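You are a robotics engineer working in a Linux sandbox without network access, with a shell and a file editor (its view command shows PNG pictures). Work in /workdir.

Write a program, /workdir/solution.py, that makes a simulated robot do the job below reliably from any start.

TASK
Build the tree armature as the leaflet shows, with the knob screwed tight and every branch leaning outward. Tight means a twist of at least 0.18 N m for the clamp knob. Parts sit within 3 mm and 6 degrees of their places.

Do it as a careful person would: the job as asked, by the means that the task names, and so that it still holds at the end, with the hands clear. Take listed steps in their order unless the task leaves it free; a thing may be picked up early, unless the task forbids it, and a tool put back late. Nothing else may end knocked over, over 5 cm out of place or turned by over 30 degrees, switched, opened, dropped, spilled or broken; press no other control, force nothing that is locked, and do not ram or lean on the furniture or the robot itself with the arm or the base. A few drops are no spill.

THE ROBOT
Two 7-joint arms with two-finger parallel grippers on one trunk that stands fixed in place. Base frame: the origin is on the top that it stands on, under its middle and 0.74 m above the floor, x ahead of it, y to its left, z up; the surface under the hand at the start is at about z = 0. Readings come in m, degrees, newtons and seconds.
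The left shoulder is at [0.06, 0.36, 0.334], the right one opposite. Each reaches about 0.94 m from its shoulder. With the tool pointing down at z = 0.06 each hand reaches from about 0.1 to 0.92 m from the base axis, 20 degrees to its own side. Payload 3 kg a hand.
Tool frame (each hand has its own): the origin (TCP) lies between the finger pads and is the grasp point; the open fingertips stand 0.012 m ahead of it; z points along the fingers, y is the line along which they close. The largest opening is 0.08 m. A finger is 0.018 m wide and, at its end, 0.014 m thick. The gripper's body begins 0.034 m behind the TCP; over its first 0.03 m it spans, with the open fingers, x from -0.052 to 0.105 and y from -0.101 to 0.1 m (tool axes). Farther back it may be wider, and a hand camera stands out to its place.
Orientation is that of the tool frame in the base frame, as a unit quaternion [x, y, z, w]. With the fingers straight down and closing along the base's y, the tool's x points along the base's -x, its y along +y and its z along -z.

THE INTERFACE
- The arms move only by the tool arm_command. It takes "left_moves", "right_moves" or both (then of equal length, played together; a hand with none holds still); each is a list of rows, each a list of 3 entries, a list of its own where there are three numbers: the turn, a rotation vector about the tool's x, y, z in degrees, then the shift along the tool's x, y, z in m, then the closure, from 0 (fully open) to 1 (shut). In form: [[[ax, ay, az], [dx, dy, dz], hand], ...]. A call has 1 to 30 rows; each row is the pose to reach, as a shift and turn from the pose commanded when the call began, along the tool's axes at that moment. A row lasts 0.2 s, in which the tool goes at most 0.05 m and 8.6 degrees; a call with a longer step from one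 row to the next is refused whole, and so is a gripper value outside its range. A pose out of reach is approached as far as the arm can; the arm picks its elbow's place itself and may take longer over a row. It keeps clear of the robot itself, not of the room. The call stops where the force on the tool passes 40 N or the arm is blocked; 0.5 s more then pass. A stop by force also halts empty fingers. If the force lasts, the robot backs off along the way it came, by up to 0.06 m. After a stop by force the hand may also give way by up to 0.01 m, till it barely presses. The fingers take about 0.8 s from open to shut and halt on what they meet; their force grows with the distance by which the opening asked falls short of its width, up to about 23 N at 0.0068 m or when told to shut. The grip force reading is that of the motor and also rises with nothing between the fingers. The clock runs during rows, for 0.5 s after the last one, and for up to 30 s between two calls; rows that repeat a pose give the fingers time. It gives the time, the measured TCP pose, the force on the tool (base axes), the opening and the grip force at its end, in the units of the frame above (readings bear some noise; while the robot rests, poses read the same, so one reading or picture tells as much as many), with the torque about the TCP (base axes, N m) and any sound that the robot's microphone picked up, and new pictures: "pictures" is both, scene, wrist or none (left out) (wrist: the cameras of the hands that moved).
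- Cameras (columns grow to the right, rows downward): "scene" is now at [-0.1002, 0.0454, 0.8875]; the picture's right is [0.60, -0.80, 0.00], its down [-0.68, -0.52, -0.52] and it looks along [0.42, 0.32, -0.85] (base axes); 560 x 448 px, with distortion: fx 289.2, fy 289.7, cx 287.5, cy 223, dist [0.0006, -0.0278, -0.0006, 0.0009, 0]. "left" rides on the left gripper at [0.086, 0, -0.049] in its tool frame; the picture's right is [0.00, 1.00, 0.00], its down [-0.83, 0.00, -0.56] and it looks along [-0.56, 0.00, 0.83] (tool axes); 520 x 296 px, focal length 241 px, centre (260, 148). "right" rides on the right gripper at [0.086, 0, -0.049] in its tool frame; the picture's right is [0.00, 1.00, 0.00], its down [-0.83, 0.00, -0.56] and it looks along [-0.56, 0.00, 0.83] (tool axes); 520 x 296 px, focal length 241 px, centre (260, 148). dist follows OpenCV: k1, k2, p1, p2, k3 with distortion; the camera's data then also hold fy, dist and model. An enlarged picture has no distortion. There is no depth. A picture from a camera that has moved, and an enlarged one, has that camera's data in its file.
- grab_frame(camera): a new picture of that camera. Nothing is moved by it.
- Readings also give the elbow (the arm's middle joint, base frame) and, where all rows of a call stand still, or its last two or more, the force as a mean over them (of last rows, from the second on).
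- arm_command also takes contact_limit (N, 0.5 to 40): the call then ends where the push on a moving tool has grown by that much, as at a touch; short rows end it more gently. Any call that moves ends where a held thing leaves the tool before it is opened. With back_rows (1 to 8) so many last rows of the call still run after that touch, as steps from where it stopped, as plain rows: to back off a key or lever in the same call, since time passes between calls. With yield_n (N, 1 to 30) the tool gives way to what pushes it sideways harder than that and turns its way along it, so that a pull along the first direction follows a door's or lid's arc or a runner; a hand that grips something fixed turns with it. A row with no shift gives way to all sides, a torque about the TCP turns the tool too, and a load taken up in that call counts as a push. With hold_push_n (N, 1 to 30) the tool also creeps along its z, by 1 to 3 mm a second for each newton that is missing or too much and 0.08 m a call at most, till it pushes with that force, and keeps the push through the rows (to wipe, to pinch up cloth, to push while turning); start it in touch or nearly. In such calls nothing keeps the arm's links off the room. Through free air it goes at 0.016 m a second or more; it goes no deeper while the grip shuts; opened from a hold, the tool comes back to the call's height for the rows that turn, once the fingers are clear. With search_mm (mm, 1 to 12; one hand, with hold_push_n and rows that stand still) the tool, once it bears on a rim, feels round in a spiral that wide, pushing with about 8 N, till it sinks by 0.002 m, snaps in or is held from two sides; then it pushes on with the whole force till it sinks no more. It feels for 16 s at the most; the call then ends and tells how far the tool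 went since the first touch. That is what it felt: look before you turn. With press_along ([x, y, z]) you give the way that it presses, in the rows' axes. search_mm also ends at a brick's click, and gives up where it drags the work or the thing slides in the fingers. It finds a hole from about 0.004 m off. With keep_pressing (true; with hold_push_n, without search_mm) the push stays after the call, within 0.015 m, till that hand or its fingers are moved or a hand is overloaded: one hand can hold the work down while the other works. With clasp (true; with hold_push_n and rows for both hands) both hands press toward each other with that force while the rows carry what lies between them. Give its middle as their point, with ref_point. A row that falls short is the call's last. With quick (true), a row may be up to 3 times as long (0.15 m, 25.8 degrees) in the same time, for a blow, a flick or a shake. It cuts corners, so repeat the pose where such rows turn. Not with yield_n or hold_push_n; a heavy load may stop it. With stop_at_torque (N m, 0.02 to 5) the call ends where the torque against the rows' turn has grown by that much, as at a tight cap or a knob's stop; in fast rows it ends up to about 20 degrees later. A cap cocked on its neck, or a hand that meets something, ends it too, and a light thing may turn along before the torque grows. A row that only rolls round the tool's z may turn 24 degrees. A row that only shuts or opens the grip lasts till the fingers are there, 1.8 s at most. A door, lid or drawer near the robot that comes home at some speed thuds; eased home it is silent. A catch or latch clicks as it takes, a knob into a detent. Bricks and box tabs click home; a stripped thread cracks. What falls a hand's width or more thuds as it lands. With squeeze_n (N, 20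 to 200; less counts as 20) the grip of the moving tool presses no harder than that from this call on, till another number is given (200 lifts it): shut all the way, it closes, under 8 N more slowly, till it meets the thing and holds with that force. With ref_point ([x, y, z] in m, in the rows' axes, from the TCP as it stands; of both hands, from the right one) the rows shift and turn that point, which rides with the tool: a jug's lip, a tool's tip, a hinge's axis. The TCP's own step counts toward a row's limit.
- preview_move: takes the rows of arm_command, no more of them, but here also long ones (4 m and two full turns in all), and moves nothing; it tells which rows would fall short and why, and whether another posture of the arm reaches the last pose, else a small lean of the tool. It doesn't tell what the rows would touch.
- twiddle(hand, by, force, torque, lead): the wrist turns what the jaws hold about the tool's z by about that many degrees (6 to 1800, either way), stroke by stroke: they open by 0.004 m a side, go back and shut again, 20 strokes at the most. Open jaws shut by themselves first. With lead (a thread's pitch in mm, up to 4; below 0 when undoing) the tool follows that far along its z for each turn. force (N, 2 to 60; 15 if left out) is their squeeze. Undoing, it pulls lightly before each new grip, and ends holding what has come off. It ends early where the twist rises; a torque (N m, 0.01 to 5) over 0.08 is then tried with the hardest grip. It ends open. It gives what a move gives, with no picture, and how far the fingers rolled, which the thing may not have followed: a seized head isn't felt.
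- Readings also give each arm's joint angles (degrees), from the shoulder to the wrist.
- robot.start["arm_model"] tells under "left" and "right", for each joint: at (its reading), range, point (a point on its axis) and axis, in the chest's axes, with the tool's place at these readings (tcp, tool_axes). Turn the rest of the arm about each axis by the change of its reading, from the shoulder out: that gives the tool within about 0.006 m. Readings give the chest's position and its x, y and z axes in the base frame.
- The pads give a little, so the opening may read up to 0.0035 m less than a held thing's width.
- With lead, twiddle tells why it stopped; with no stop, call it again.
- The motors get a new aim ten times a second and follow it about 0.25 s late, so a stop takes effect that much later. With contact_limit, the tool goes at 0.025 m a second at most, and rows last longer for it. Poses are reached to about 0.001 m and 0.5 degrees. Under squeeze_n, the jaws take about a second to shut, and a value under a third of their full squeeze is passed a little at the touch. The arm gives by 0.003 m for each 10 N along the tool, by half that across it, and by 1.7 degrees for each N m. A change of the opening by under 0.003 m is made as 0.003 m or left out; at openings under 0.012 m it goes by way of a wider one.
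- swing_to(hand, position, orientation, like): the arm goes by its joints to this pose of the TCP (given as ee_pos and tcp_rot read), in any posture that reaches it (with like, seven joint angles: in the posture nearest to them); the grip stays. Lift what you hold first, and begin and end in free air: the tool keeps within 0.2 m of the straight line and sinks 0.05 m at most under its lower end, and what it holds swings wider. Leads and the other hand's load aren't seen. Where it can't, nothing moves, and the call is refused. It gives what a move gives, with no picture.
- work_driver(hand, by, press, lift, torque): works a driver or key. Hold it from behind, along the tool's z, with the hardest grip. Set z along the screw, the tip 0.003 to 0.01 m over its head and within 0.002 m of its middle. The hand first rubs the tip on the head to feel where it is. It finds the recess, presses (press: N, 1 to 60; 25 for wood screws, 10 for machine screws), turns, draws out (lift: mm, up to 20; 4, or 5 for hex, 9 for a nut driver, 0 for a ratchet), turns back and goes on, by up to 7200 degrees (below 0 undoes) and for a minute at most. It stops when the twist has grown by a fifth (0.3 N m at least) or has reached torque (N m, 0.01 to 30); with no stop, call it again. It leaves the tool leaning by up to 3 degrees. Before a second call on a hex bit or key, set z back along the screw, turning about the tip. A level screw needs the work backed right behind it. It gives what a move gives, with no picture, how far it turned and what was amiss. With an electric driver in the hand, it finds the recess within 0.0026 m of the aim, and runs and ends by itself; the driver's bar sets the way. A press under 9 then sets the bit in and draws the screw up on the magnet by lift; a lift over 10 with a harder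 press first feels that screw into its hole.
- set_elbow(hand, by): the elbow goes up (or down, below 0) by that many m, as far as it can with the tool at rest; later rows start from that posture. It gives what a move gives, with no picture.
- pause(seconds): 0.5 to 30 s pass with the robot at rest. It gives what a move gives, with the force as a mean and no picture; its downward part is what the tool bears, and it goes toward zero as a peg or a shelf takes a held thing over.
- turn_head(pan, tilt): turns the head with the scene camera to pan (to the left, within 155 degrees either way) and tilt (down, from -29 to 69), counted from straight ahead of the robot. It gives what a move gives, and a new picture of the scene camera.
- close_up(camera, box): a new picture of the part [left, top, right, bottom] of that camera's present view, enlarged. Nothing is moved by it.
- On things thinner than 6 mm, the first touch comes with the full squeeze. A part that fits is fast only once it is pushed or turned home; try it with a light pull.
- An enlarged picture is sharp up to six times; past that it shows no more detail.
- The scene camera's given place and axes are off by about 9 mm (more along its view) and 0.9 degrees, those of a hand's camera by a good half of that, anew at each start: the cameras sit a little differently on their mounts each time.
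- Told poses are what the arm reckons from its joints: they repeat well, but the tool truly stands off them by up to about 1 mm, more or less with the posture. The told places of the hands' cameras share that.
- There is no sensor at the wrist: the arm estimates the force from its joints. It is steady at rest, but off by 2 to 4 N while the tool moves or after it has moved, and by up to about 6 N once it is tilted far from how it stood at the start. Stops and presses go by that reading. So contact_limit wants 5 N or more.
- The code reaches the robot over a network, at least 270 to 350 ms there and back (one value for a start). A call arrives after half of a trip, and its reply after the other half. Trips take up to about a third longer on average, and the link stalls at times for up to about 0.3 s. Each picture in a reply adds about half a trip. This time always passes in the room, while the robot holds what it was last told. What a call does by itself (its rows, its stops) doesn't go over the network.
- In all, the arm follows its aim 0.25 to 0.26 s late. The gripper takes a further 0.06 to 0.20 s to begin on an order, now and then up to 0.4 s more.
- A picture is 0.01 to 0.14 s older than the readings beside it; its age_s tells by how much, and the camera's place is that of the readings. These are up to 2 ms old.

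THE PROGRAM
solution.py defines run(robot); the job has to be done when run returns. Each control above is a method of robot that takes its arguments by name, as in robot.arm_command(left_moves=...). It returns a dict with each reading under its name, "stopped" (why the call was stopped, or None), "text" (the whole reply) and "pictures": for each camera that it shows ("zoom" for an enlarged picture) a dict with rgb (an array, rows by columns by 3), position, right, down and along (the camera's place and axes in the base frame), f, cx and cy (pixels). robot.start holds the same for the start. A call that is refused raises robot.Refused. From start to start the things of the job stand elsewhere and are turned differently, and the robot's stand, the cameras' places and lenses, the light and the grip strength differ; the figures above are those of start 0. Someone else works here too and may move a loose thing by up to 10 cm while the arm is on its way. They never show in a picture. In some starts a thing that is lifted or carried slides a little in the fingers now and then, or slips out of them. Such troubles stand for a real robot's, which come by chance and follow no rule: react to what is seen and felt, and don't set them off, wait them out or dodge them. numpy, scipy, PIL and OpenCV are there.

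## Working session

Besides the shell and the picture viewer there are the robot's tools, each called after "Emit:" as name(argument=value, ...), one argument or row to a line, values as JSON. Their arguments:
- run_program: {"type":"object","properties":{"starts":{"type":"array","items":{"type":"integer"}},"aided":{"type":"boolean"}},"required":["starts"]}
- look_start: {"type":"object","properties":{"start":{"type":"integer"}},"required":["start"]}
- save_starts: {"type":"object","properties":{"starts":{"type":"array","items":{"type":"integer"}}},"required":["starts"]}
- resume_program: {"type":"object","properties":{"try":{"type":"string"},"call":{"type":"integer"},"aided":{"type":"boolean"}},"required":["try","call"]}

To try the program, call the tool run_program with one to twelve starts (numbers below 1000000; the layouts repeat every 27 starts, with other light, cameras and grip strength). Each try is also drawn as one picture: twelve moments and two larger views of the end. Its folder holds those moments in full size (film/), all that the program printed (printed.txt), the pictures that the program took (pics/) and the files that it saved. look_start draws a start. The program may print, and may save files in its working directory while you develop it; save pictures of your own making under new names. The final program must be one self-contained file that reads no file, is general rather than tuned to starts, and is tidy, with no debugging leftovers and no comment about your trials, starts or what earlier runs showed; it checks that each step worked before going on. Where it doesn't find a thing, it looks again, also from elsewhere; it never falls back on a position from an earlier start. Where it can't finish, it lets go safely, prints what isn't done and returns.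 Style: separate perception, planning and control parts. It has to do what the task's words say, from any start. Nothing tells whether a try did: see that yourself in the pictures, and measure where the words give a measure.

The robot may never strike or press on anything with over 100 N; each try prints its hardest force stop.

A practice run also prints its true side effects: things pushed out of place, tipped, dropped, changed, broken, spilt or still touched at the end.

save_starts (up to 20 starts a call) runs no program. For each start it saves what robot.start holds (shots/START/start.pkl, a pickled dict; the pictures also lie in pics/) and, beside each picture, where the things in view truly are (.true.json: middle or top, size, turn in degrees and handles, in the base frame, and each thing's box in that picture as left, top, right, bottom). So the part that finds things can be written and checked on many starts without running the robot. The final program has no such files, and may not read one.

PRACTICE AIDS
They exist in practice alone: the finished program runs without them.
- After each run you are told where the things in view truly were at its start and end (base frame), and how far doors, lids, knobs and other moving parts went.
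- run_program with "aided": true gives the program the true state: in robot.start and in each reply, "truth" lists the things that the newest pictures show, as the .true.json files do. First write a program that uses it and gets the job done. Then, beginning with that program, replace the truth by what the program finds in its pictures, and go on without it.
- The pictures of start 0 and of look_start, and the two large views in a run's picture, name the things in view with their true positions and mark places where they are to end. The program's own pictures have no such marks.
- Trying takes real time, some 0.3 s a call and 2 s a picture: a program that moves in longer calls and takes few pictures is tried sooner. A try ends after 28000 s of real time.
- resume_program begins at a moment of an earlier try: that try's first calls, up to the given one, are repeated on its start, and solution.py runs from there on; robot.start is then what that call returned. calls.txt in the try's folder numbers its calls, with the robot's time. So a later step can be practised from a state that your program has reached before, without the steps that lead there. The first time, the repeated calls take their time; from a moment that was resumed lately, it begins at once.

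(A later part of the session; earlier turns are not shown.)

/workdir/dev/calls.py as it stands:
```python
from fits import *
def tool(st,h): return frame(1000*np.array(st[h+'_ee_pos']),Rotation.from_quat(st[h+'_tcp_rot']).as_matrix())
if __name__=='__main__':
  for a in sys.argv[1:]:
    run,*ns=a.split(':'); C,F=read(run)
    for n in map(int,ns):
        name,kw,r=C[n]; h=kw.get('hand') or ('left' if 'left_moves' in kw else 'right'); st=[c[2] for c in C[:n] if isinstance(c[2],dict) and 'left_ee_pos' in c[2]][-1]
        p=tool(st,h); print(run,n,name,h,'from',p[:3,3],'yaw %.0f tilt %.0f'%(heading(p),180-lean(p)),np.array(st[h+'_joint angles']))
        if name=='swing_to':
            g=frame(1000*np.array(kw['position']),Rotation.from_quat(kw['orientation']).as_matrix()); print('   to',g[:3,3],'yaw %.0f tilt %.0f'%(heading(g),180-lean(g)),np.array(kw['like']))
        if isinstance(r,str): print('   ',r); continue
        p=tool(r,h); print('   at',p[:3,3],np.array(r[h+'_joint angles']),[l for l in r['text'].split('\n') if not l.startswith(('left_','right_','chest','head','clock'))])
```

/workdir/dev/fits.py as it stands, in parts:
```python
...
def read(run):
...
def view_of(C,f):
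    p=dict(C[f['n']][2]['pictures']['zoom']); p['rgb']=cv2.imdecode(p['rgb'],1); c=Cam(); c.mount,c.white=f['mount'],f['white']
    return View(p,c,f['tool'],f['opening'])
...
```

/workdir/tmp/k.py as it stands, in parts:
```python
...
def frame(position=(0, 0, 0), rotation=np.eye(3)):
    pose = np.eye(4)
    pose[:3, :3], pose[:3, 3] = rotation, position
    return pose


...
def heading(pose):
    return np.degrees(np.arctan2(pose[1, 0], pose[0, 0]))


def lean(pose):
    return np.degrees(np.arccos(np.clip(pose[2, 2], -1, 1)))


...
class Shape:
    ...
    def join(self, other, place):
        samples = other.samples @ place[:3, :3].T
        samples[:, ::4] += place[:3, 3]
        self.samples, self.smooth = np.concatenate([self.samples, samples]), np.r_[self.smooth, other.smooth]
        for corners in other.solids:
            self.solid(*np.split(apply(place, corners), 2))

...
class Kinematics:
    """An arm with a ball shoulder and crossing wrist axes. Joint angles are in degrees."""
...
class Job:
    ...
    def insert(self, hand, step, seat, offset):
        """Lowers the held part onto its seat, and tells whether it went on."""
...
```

View /workdir/tmp/m.png

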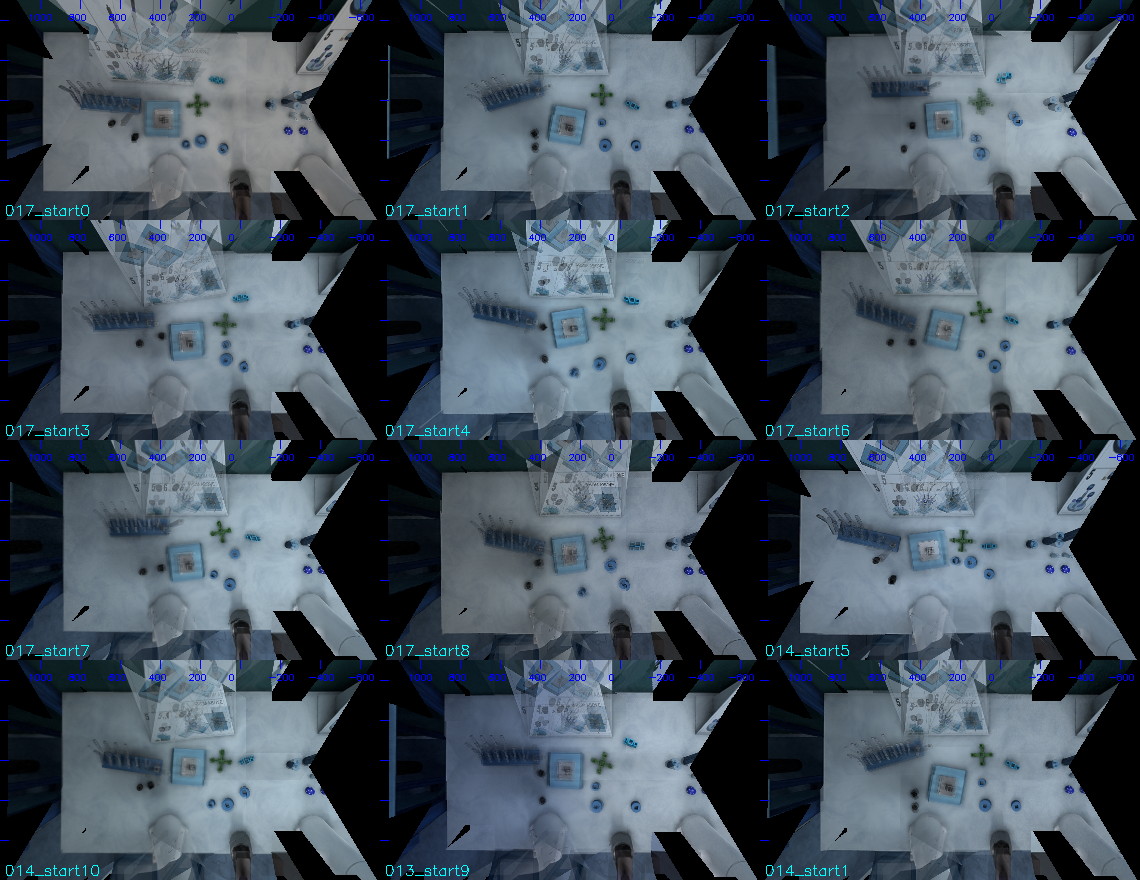

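```bash
cd /workdir; sed -n '/MOUNTED spacer/,/MOUNTED two/p' runs/017_start7/trace.txt | cut -c1-150 | grep -v "SOUND\|TROUBLE"; python dev/calls.py 017_start7:241:242:257:276:277 017_start1:121:122:123:125 | cut -c1-110; grep -h "fit held" runs/017_*/trace.txt | awk -F'[][]' '{split($2,a," "); m=0; for(i=1;i<=6;i++){v=a[i]<0?-a[i]:a[i]; if(v>m)m=v}; if(m>1.8)print}' | cut -c1-110
```

```text
226 402s MOUNTED spacer wall 1104
236 419s   fit  two-way hub 0.91/231 [-0.2  0.1 -0.9  0.  -0.  -0.4] at [414.5 -61.8  -0.9] 
238 426s   feel err [-0.3  0.  -0.3  0.2  0.  -0.1] at [414.5 -61.5  17.4] F [1.3 0.2 2.8] w 43.5 
238 426s REACH two-way hub right tilt 0 yaw -103 cost 0.0 [ 42.4  26.   -1.7 141.7   2.9  12.3 -39.3]
239 427s   grip at [414.5 -61.6  17.5] F [1.5 0.3 3. ] w 25.5 27.0
242 434s STOPPED swing_to stopped (right hand): the held thing left the tool; the commanded pose is now the measured one
243 435s   glide err [ 3.8 -2.2 -2.   0.2 -0.1  0.5]
247 438s FIND [('two-way hub', array([431.5,  43.2]))] missing []
249 442s   swing [ 39.3   0.9   8.1 119.7  -0.2  59.4 -37. ] [54.6, 1.0, -7.4, 119.6, 0.3, 59.5, -37.6]
253 447s   fit  two-way hub 0.86/231 [-0.3 -0.3 -0.9 -0.  -0.   0.3] at [431.8  42.8  -0.9] 
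255 454s   feel err [-0.5  0.  -0.  -0.2  0.  -0. ] at [431.8  43.3  17.1] F [1.9 0.  0.7] w 43.5 
255 454s REACH two-way hub right tilt 0 yaw -95 cost 0.1 [ 51.5  33.7  -3.6 124.9   5.7  21.6 -41.5]
256 455s   grip at [431.8  43.3  17.2] F [2. 0. 1.] w 25.5 27.6
257 457s STOPPED arm_command stopped in row 5 (right hand): the held thing left the tool; the commanded pose is now the measured one
262 462s FIND [('two-way hub', array([426.7,  39.3]))] missing []
266 469s   glide err [-0.6  0.7  0.4 -0.1  0.1 -0. ]
272 478s   fit  two-way hub 0.82/232 [-0.8  1.3 -0.8 -0.   0.   0. ] at [425.3  38.6  -0.8] 
273 480s   glide err [-0.4  0.7  0.3 -0.1  0.1  0.1]
274 484s   feel err [ 0.3  0.3 -0.1 -0.1  0.1  0.1] at [425.6  38.9  17.3] F [-1.1  1.4 -0.3] w 42.9 
274 484s REACH two-way hub left tilt 0 yaw 84 cost 0.1 [ 32.5  28.2   6.7 137.1 -12.7  15.2 -45.6]
275 486s   grip at [425.6  38.9  17.3] F [-1.1  1.4 -0.3] w 25.5 27.0
277 489s STOPPED arm_command stopped in row 4 (left hand): the held thing left the tool; the commanded pose is now the measured one
282 498s   glide err [-0.2 -0.   0.8 -0.   0.   0. ]
286 502s FIND [('two-way hub', array([451.8,  34.5]))] missing []
296 518s   fit  two-way hub 0.82/232 [-1.   2.  -0.7 -0.   0.  -0.2] at [450.   33.1  -0.7] 
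298 525s   feel err [ 0.1  0.3 -0.1 -0.1 -0.1  0.2] at [450.3  33.3  17.4] F [-0.9  0.   1.2] w 43.9 
298 525s REACH two-way hub left tilt 0 yaw 103 cost 0.1 [ 40.2  29.8  -0.2 133.    0.4  17.  -37.7]
299 527s   grip at [450.2  33.3  17.1] F [-0.8  0.1  1.1] w 25.5 26.8
305 535s   fit  board 0.90/92 [-0.6 -0.4 -1.   0.  -0.   0.1] at [411.1 204.7  -1. ] 
306 535s   fit  post 0.87/405 [-0.6 -0.1  0.3 -0.1 -0.5 -0. ] at [411.3 204.8  24. ] 
307 535s   fit held two-way hub 0.83/150 [ 0.5 -0.7 -1.3 -0.1 -1.8 -0.3] at [411.1 204.1 229.8] 
309 541s   feel err [-0.4  0.2 -3.5  0.2 -0.1  0.2] at [412.1 204.8 163.9] F [-2.1  0.7  2.4] w 25.5 stopped in row 9 (left hand): the force on the to
309 541s INSERT two-way hub True ((0, 0),) [-0.6 -0.1  1.5  0.2  0.1 -0.2]
312 545s   fit  board 0.91/93 [ 0.1  0.1 -1.1  0.  -0.   0. ] at [411.2 204.8  -1.1] 
313 545s   fit  post 0.79/570 [-0.2  0.1  0.2  0.1  0.  -0.3] at [411.6 205.2  24. ] 
313 545s   fit  two-way hub 0.83/225 [-0.   0.  -0.2 -0.1 -0.2 -0.3] at [411.  205.7 145.9] 
313 545s MOUNTED two-way hub wall 1578
017_start7 241 arm_command right from [414.7 -61.8  97.4] yaw -103 tilt 0 [ 42.9  12.4  -2.6 144.5   1.   23.1
   at [414.5 -62.1 323.7] [ 41.6 -13.9  -1.4 135.3  -0.6  58.5 -36.9] ["right joints allow a turn about the to
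017_start7 242 swing_to right from [414.5 -62.1 323.7] yaw -103 tilt 0 [ 41.6 -13.9  -1.4 135.3  -0.6  58.5 -3
   to [411.3 204.4 323.4] yaw -84 tilt 0 [ 56.6  20.8   1.9  91.7  -1.1  67.3 -37. ]
   at [431.4  48.2 335.8] [ 43.8   0.6   4.3 117.2  -1.7  62.5 -36.5] ['heard: thud', 'stopped (right hand): t
017_start7 257 arm_command right from [431.8  43.3  17.2] yaw -95 tilt 0 [ 51.6  33.7  -3.7 124.9   5.6  21.6 
   at [431.8  42.7  98.1] [ 52.   22.3  -4.5 127.6   3.5  30.2 -40. ] ["right joints allow a turn about the to
017_start7 276 arm_command left from [425.6  38.9  17.3] yaw 84 tilt 0 [ 32.6  28.2   6.7 137.1 -12.7  15.2 -4
   at [425.   39.   97.1] [ 28.3  15.4  12.  140.   -7.8  25.  -49.3] ["left joints allow a turn about the too
017_start7 277 arm_command left from [425.   39.   97.1] yaw 84 tilt 0 [ 28.3  15.4  12.  140.   -7.8  25.  -4
   at [425.3  39.  199.6] [ 26.3   1.1  15.  139.2  -0.6  39.6 -54.5] ["left joints allow a turn about the too
017_start1 121 arm_command right from [103.6 129.2  19.8] yaw 168 tilt 45 [ 69.5  32.8   4.6 127.5  66.   47.4
   at [104.5 129.2  99.7] [ 69.1  20.7   4.2 132.2  60.8  51.6  35.5] ["right joints allow a turn about the to
017_start1 122 arm_command right from [104.5 129.2  99.7] yaw 168 tilt 45 [ 69.1  20.7   4.2 132.2  60.8  51.6
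   at [120.6  46.1 324.4] [ 66.5 -17.1  -2.5 142.4  44.8  73.8  55.7] ["right joints allow a turn about the to
017_start1 123 swing_to right from [120.6  46.1 324.4] yaw 168 tilt 45 [ 66.5 -17.1  -2.5 142.4  44.8  73.8  5
   to [411.  254.1 325.1] yaw 165 tilt 45 [34.1 47.8 26.9 57.4 22.6 94.7 69. ]
   at [411.2 253.7 325.6] [34.3 47.7 26.5 57.4 22.9 94.8 68.8] []
017_start1 125 arm_command right from [411.2 253.7 325.6] yaw 166 tilt 45 [34.3 47.7 26.5 57.4 22.9 94.8 68.8]
   at [411.6 253.7 247.4] [35.5 53.1 25.3 58.3 20.3 92.2 62.6] ["right joints allow a turn about the tool's z 
276 495s   fit held knob 0.85/56 [ 0.3 -0.3 -0.6  0.1  2.1  0.1] at [390.  166.  218.1] 
170 306s   fit held small ring 0.96/141 [ 0.2  0.4  4.1  0.1 -0.6 -1.8] at [414.  206.1 223.8] 
423 896s   fit held long branch 0.83/53 [-0.3 -1.2 -0.3 -0.3 -0.2 -2.1] at [370.5 200.6 147.1] 
496 1017s   fit held short branch 0.89/59 [-0.1 -1.4 -1.5 -0.   1.  -1.9] at [415.5 179.4 197. ] 
243 433s   fit held two-way hub 0.93/158 [ 0.3  0.3  2.1 -0.1 -2.7  0. ] at [404.3 246.8 225.1] 
```

```bash
cd /workdir; grep -n "" runs/017_start8/trace.txt | sed -n '/MOUNTED short/,$p' | cut -c1-190 | head -14; python dev/calls.py 017_start0:477:478:479:482 017_start7:510 017_start8:441:442:443 | cut -c1-330
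```

```text
245:449 944s MOUNTED short branch wall 3562
246:455 955s   fit  holder 0.98/133 [ 0.   0.2 -0.4  0.   0.  -0.2] at [391.3 519.6  -0.4] 
247:456 955s   fit  short branch 0.88/48 [-0.1  0.   0.1  0.  -0.2 -0.1] at [366.9 453.4   4.7] 
248:458 962s   feel err [ 0.3 -0.3 -0.5 -0.1 -0.2  0.1] at [379.6 450.7  61.6] F [0.9 1.2 0.3] w 18.5 
249:458 962s REACH short branch left tilt 12 yaw -13 cost 3.1 [ 124.3  -10.9 -147.1  171.7   -7.   -10.6 -209.9]
250:459 964s   grip at [379.5 450.7  61.6] F [0.9 1.4 0.4] w 9.6 23.2
251:460 965s TROUBLE glide the left hand fell short: None
252:461 966s STOPPED arm_command stopped in row 1 (left hand): the arm was blocked (arm near the robot's body); the commanded pose is now the measured one
253:461 966s TROUBLE glide the left hand fell short: stopped in row 1 (left hand): the arm was blocked (arm near the robot's body); the commanded pose is now the measured one
254:461 966s NOWAY left 0.20356664331951657 [409.3 208.9 206.2]
255:462 968s STOPPED arm_command stopped in row 1 (left hand): the arm was blocked (arm near the robot's body); the commanded pose is now the measured one
256:462 968s TROUBLE glide the left hand fell short: stopped in row 1 (left hand): the arm was blocked (arm near the robot's body); the commanded pose is now the measured one
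257:462 968s NOWAY left 10.203566643319515 [409.3 208.9 206.2]
258:463 969s STOPPED arm_command stopped in row 1 (left hand): the arm was blocked (arm near the robot's body); the commanded pose is now the measured one
017_start0 477 close_up right from [370.7 188.5 319.8] yaw 90 tilt 0 [123.2  54.3 -88.2  96.8  54.7  84.7 118.7]Traceback (most recent call last):
  File "/workdir/dev/calls.py", line 12, in <module>
    p=tool(r,h); print('   at',p[:3,3],np.array(r[h+'_joint angles']),[l for l in r['text'].split('\n') if not l.startswith(('left_','right_','chest','head','clock'))])
  File "/workdir/dev/calls.py", line 2, in tool
    def tool(st,h): return frame(1000*np.array(st[h+'_ee_pos']),Rotation.from_quat(st[h+'_tcp_rot']).as_matrix())
                                               ~~^^^^^^^^^^^^^
KeyError: 'right_ee_pos'
```

```bash
cd /workdir; python dev/fits.py 017_start4:116:117 017_start6:286 017_start1:159 2>&1 | tail -1; grep -n "spacer" runs/017_start6/trace.txt | cut -c1-150; grep FIND runs/017_start4/trace.txt | cut -c1-200
```

```text
2:43 65s FIND [('leaflet', array([622.4, 322.2])), ('holder', array([420.5, 562.8])), ('large ring', array([176.5,  26.5])), ('medium ring', array([27
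84:211 370s   fit  spacer 0.99/119 [ 0.3 -1.5 -0.4 -0.   0.  87.5] at [296.1 440.   -0.4] 
87:213 377s REACH spacer left tilt 30 yaw 167 cost 0.2 [-19.   12.8   3.9 161.6 -25.2  35.3  -2.9]
88:216 383s TROUBLE grip the grip missed the spacer
89:220 386s   fit  spacer 0.38/139 [ 1.  -2.6 -0.   0.  -0.  52.1] at [295.8 442.8  -0. ] FAILED
90:229 400s FIND [('spacer', array([405.4, 263.3]))] missing []
92:239 418s   fit  spacer 0.33/109 [-5.6 -5.6 -0.1  0.  -0.  72.4] at [401.  256.7  -0.1] FAILED
95:249 437s FIND [('spacer', array([403.2, 263.9]))] missing []
97:259 452s   fit  spacer 0.47/139 [ 3.4  0.1  0.1 -0.   0.  32.2] at [406.6 263.8   0.1] FAILED
99:268 465s FIND [('spacer', array([409.9, 299.4]))] missing []
100:278 480s   fit  spacer 0.06/139 [ 2.8 -0.8 -0.2  0.   0.  50.1] at [409.9 302.3  -0.2] FAILED
101:287 494s FIND [('spacer', array([406.3, 261.1]))] missing []
102:287 494s TROUBLE reach the spacer is out of reach
103:287 494s TROUBLE reach the spacer is out of reach
104:287 494s TROUBLE reach the spacer is out of reach
43 66s FIND [('leaflet', array([606.4, 237.9])), ('holder', array([426.1, 576.6])), ('large ring', array([182.9, 102.9])), ('medium ring', array([212.2, -55.9])), ('small ring', array([142.6, 230.8]))
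67 116s FIND [('four-way hub', array([316.4,  46.3]))] missing []
```

```bash
cd /workdir; cat > dev/calls.py <<'E'
from fits import *
def tool(st,h): return frame(1000*np.array(st[h+'_ee_pos']),Rotation.from_quat(st[h+'_tcp_rot']).as_matrix())
def ps(p): return '%s yaw %.0f tilt %.0f'%(p[:3,3].round(),heading(p),180-lean(p))
if __name__=='__main__':
  for a in sys.argv[1:]:
    run,*ns=a.split(':'); C,F=read(run); print(run)
    for n in [m for n in ns for m in range(int(n.split('-')[0]),int(n.split('-')[-1])+1)]:
        name,kw,r=C[n]; h=kw.get('hand') or ('left' if 'left_moves' in kw else 'right')
        if name in('close_up','preview_move'): continue
        st=[c[2] for c in C[:n] if isinstance(c[2],dict) and 'left_ee_pos' in c[2]][-1]
        if isinstance(r,str): print(n,name,r); continue
        print(n,name[:5],h[0],ps(tool(r,h)),np.array(r[h+'_joint angles']).round(),'like %s'%np.array(kw['like']).round() if 'like' in kw else '',*[l[:200] for l in r['text'].split('\n') if not l.startswith(('left_','right_','chest','head','clock','stops','left joints','right joints'))])
E
python dev/calls.py 017_start8:450-461 017_start0:470-482 017_start7:505-511; python dev/fits.py 017_start4:116:117 017_start6:220:239:259:278
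```

```text
017_start8
450 arm_c l [400. 282. 317.] yaw 96 tilt 1 [ 14. -35.  -1. 155.  -0.  60. -71.] 
451 swing l [379. 451. 317.] yaw 11 tilt 12 [   6.  -50.  -23.  164.  -22.   53. -168.] like [   5.  -50.  -21.  164.  -20.   52. -169.]
453 arm_c l [380. 450. 141.] yaw -12 tilt 12 [  20.  -19.  -51.  173.  -33.   12. -190.] 
454 arm_c l [380. 450. 141.] yaw -12 tilt 12 [  20.  -19.  -51.  173.  -33.   12. -190.] 
457 arm_c l [380. 450. 141.] yaw -13 tilt 12 [  21.  -19.  -51.  173.  -33.   12. -191.] 
458 arm_c l [380. 451.  62.] yaw -13 tilt 12 [ 124.  -11. -147.  172.   -7.  -11. -210.] 
459 arm_c l [380. 451.  62.] yaw -13 tilt 12 [ 124.  -11. -147.  172.   -7.  -11. -210.] 
460 arm_c l [379. 450.  79.] yaw -13 tilt 12 [ 102.   -7. -129.  172.  -21.   -6. -199.]  left hand out of reach, approached as far as the arm can: row 1 (row 1: the arm would meet the robot's body; short by 0.009 m and 0.0 degrees)
461 arm_c l [380. 450.  79.] yaw -13 tilt 12 [ 103.   -7. -129.  172.  -21.   -6. -200.]  stopped in row 1 (left hand): the arm was blocked (arm near the robot's body); the commanded pose is now the measured one
017_start0
470 swing l [350. 640. 339.] yaw -180 tilt 0 [-45. -26.   1. 144.   0.  62. -44.] like [-47. -26.   2. 144.   1.  62. -45.]
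472 arm_c l [350. 640. 339.] yaw 180 tilt 0 [-45. -26.   1. 144.   0.  62. -44.] 
473 arm_c r [ 379. -328.  340.] yaw -180 tilt 0 [  4. -42.   1. 156.   1.  67.   5.] 
474 swing r [371. 190. 320.] yaw 132 tilt 0 [ 74.  16. -15. 100.   4.  65. 105.] like [ 77.  16. -18. 101.   5.  65. 105.]
476 arm_c r [371. 188. 320.] yaw 90 tilt 0 [123.  54. -88.  97.  55.  85. 119.] 
479 arm_c r [371. 188. 320.] yaw 89 tilt 0 [123.  58. -90.  97.  58.  87. 118.]  right hand out of reach, approached as far as the arm can: row 1 (row 1: the arm would meet the robot's body; short by 0.0 m and 5.0 degrees)
481 arm_c l [350. 640. 340.] yaw 180 tilt 0 [-45. -26.   1. 144.   0.  62. -44.] 
482 arm_c r [371. 188. 320.] yaw 89 tilt 0 [123.  58. -90.  96.  58.  87. 118.]  right hand out of reach, approached as far as the arm can: row 1 (row 1: the arm would meet the robot's body; short by 0.0 m and 7.0 degrees)
017_start7
506 arm_c l [350. 640. 340.] yaw -180 tilt 0 [-45. -26.   1. 144.   0.  62. -44.] 
507 arm_c r [ 379. -326.  339.] yaw -180 tilt 0 [  4. -42.   1. 156.   1.  67.   5.] 
508 swing r [411. 266. 320.] yaw 134 tilt 0 [ 74.  33. -18.  74.  10.  74. 102.] like [ 75.  34. -20.  74.  11.  74. 101.]
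510 arm_c r [411. 266. 320.] yaw 93 tilt 0 [ 102.   82. -108.   69.   89.  109.  119.] 
511 arm_c r [411. 266. 320.] yaw 93 tilt 0 [ 102.   82. -108.   69.   89.  109.  119.]  right hand out of reach, approached as far as the arm can: row 1 (row 1: joint 7 at its end (1 is at the shoulder); short by 0.0 m and 7.0 degrees)
```

View /workdir/tmp/m.png

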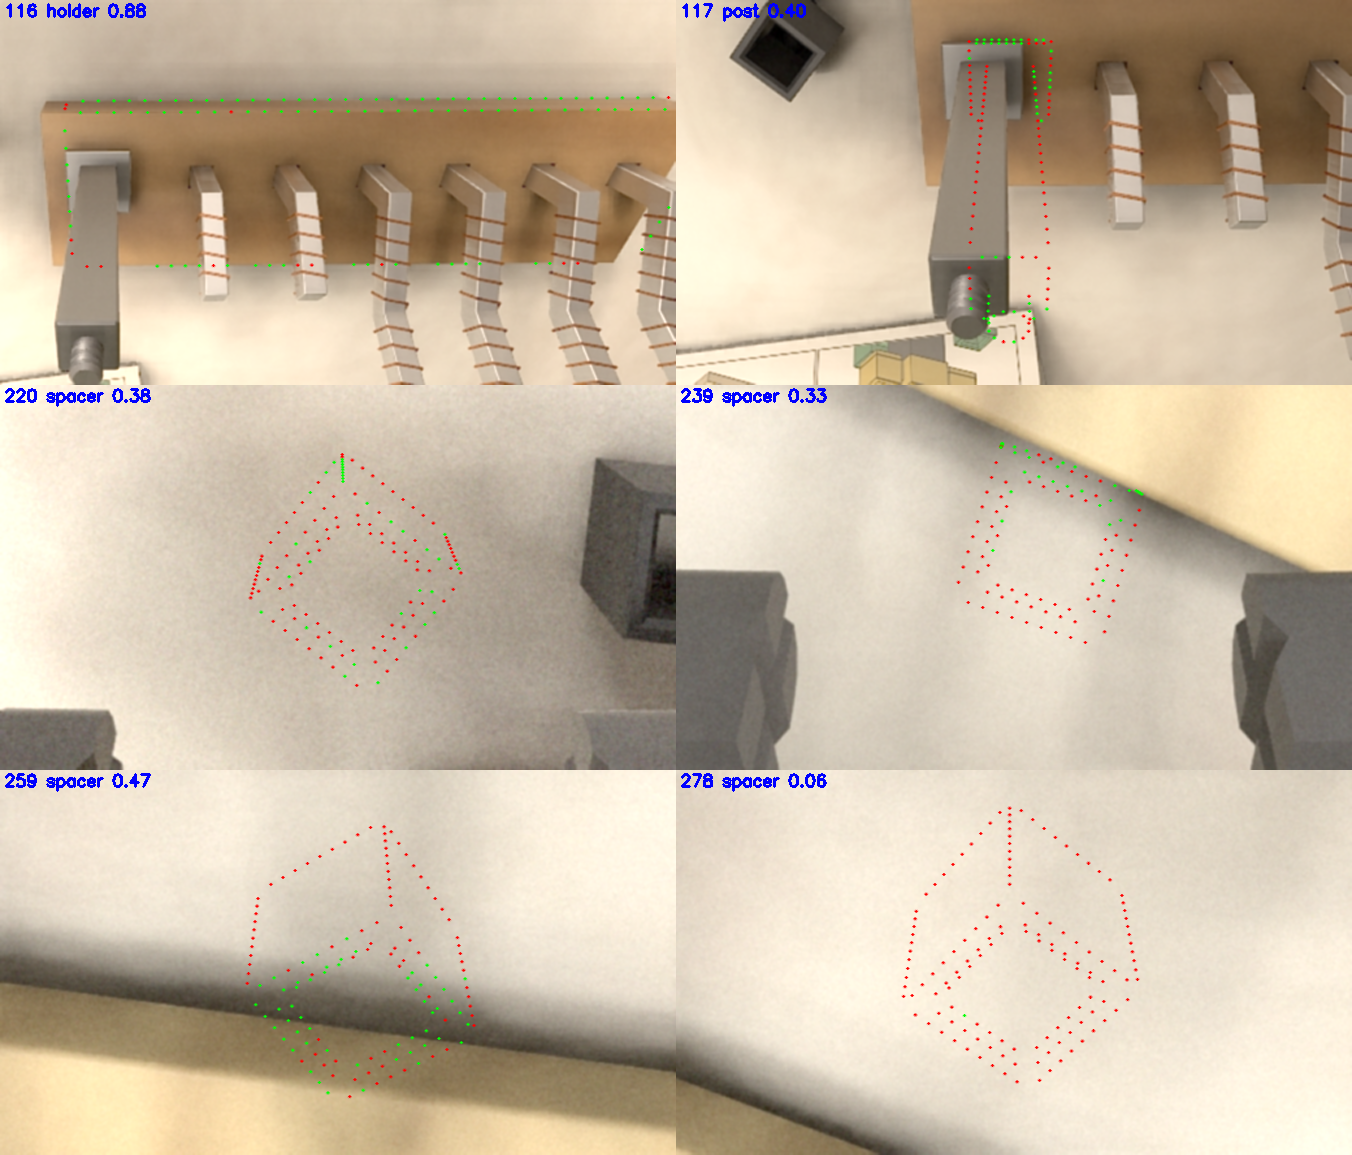

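```bash
cd /workdir; cp -r src tmp/src_017; cat > tmp/q.py <<'E'
import sys; sys.path.insert(0,'/workdir/dev')
from fits import *
rng=np.random.default_rng(0)
for run in ['017_start%d'%s for s in (0,1,2,3,4,6,7,8)]:
    C,F=read(run); out={}
    for f in F[::3]:
        v=view_of(C,f); g=np.linalg.norm(v.image[:,1:]-v.image[:,:-1],axis=2); side=C[f['n']][1]['camera']
        out.setdefault((side,v.f>500),[]).append((np.median(g),f['support']))
    print(run,' | '.join('%s %s noise %.4f max %.4f sup %.2f'%(s[0],'zoom' if z else 'wide',np.median([a for a,b in o]),max(a for a,b in o),np.median([b for a,b in o])) for (s,z),o in sorted(out.items())))
C,F=read('017_start6'); v=view_of(C,[f for f in F if f['n']==220][0]); print(np.median(np.linalg.norm(v.image[:,1:]-v.image[:,:-1],axis=2)),v.f)
K=Kinematics(C[0][2],'left'); print(K.low,K.high)
for h in('left','right'):
    K=Kinematics(C[0][2],h); print(K.axes[6]@K.tool[:3,:3])
E
python tmp/q.py
```

```text
017_start0 l wide noise 0.0070 max 0.0074 sup 0.92 | l zoom noise 0.0083 max 0.0098 sup 0.84 | r wide noise 0.0059 max 0.0085 sup 0.90 | r zoom noise 0.0060 max 0.0062 sup 0.88
017_start1 l wide noise 0.0071 max 0.0071 sup 0.93 | l zoom noise 0.0066 max 0.0092 sup 0.46 | r wide noise 0.0145 max 0.0145 sup 0.95
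017_start2 l wide noise 0.0080 max 0.0100 sup 0.90 | l zoom noise 0.0091 max 0.0105 sup 0.86 | r wide noise 0.0064 max 0.0084 sup 0.92 | r zoom noise 0.0073 max 0.0086 sup 0.79
017_start3 l wide noise 0.0085 max 0.0131 sup 0.93 | l zoom noise 0.0084 max 0.0120 sup 0.90 | r wide noise 0.0104 max 0.0154 sup 0.96 | r zoom noise 0.0103 max 0.0125 sup 0.84
017_start4 l wide noise 0.0069 max 0.0081 sup 0.62 | r wide noise 0.0067 max 0.0067 sup 0.91
017_start6 l wide noise 0.0176 max 0.0205 sup 0.97 | l zoom noise 0.0128 max 0.0136 sup 0.90 | r wide noise 0.0080 max 0.0120 sup 0.87 | r zoom noise 0.0076 max 0.0086 sup 0.92
017_start7 l wide noise 0.0132 max 0.0199 sup 0.86 | l zoom noise 0.0145 max 0.0189 sup 0.85 | r wide noise 0.0084 max 0.0084 sup 0.96 | r zoom noise 0.0074 max 0.0077 sup 0.89
017_start8 l wide noise 0.0094 max 0.0115 sup 0.94 | l zoom noise 0.0122 max 0.0140 sup 0.93 | r wide noise 0.0146 max 0.0158 sup 0.97 | r zoom noise 0.0160 max 0.0234 sup 0.91
0.016217329 802.2
[-164.  -99. -164.    6. -164.  -33. -209.] [164.  99. 164. 174. 164. 179. 119.]
[-0.  0. -1.]
[ 0. -0.  1.]
```

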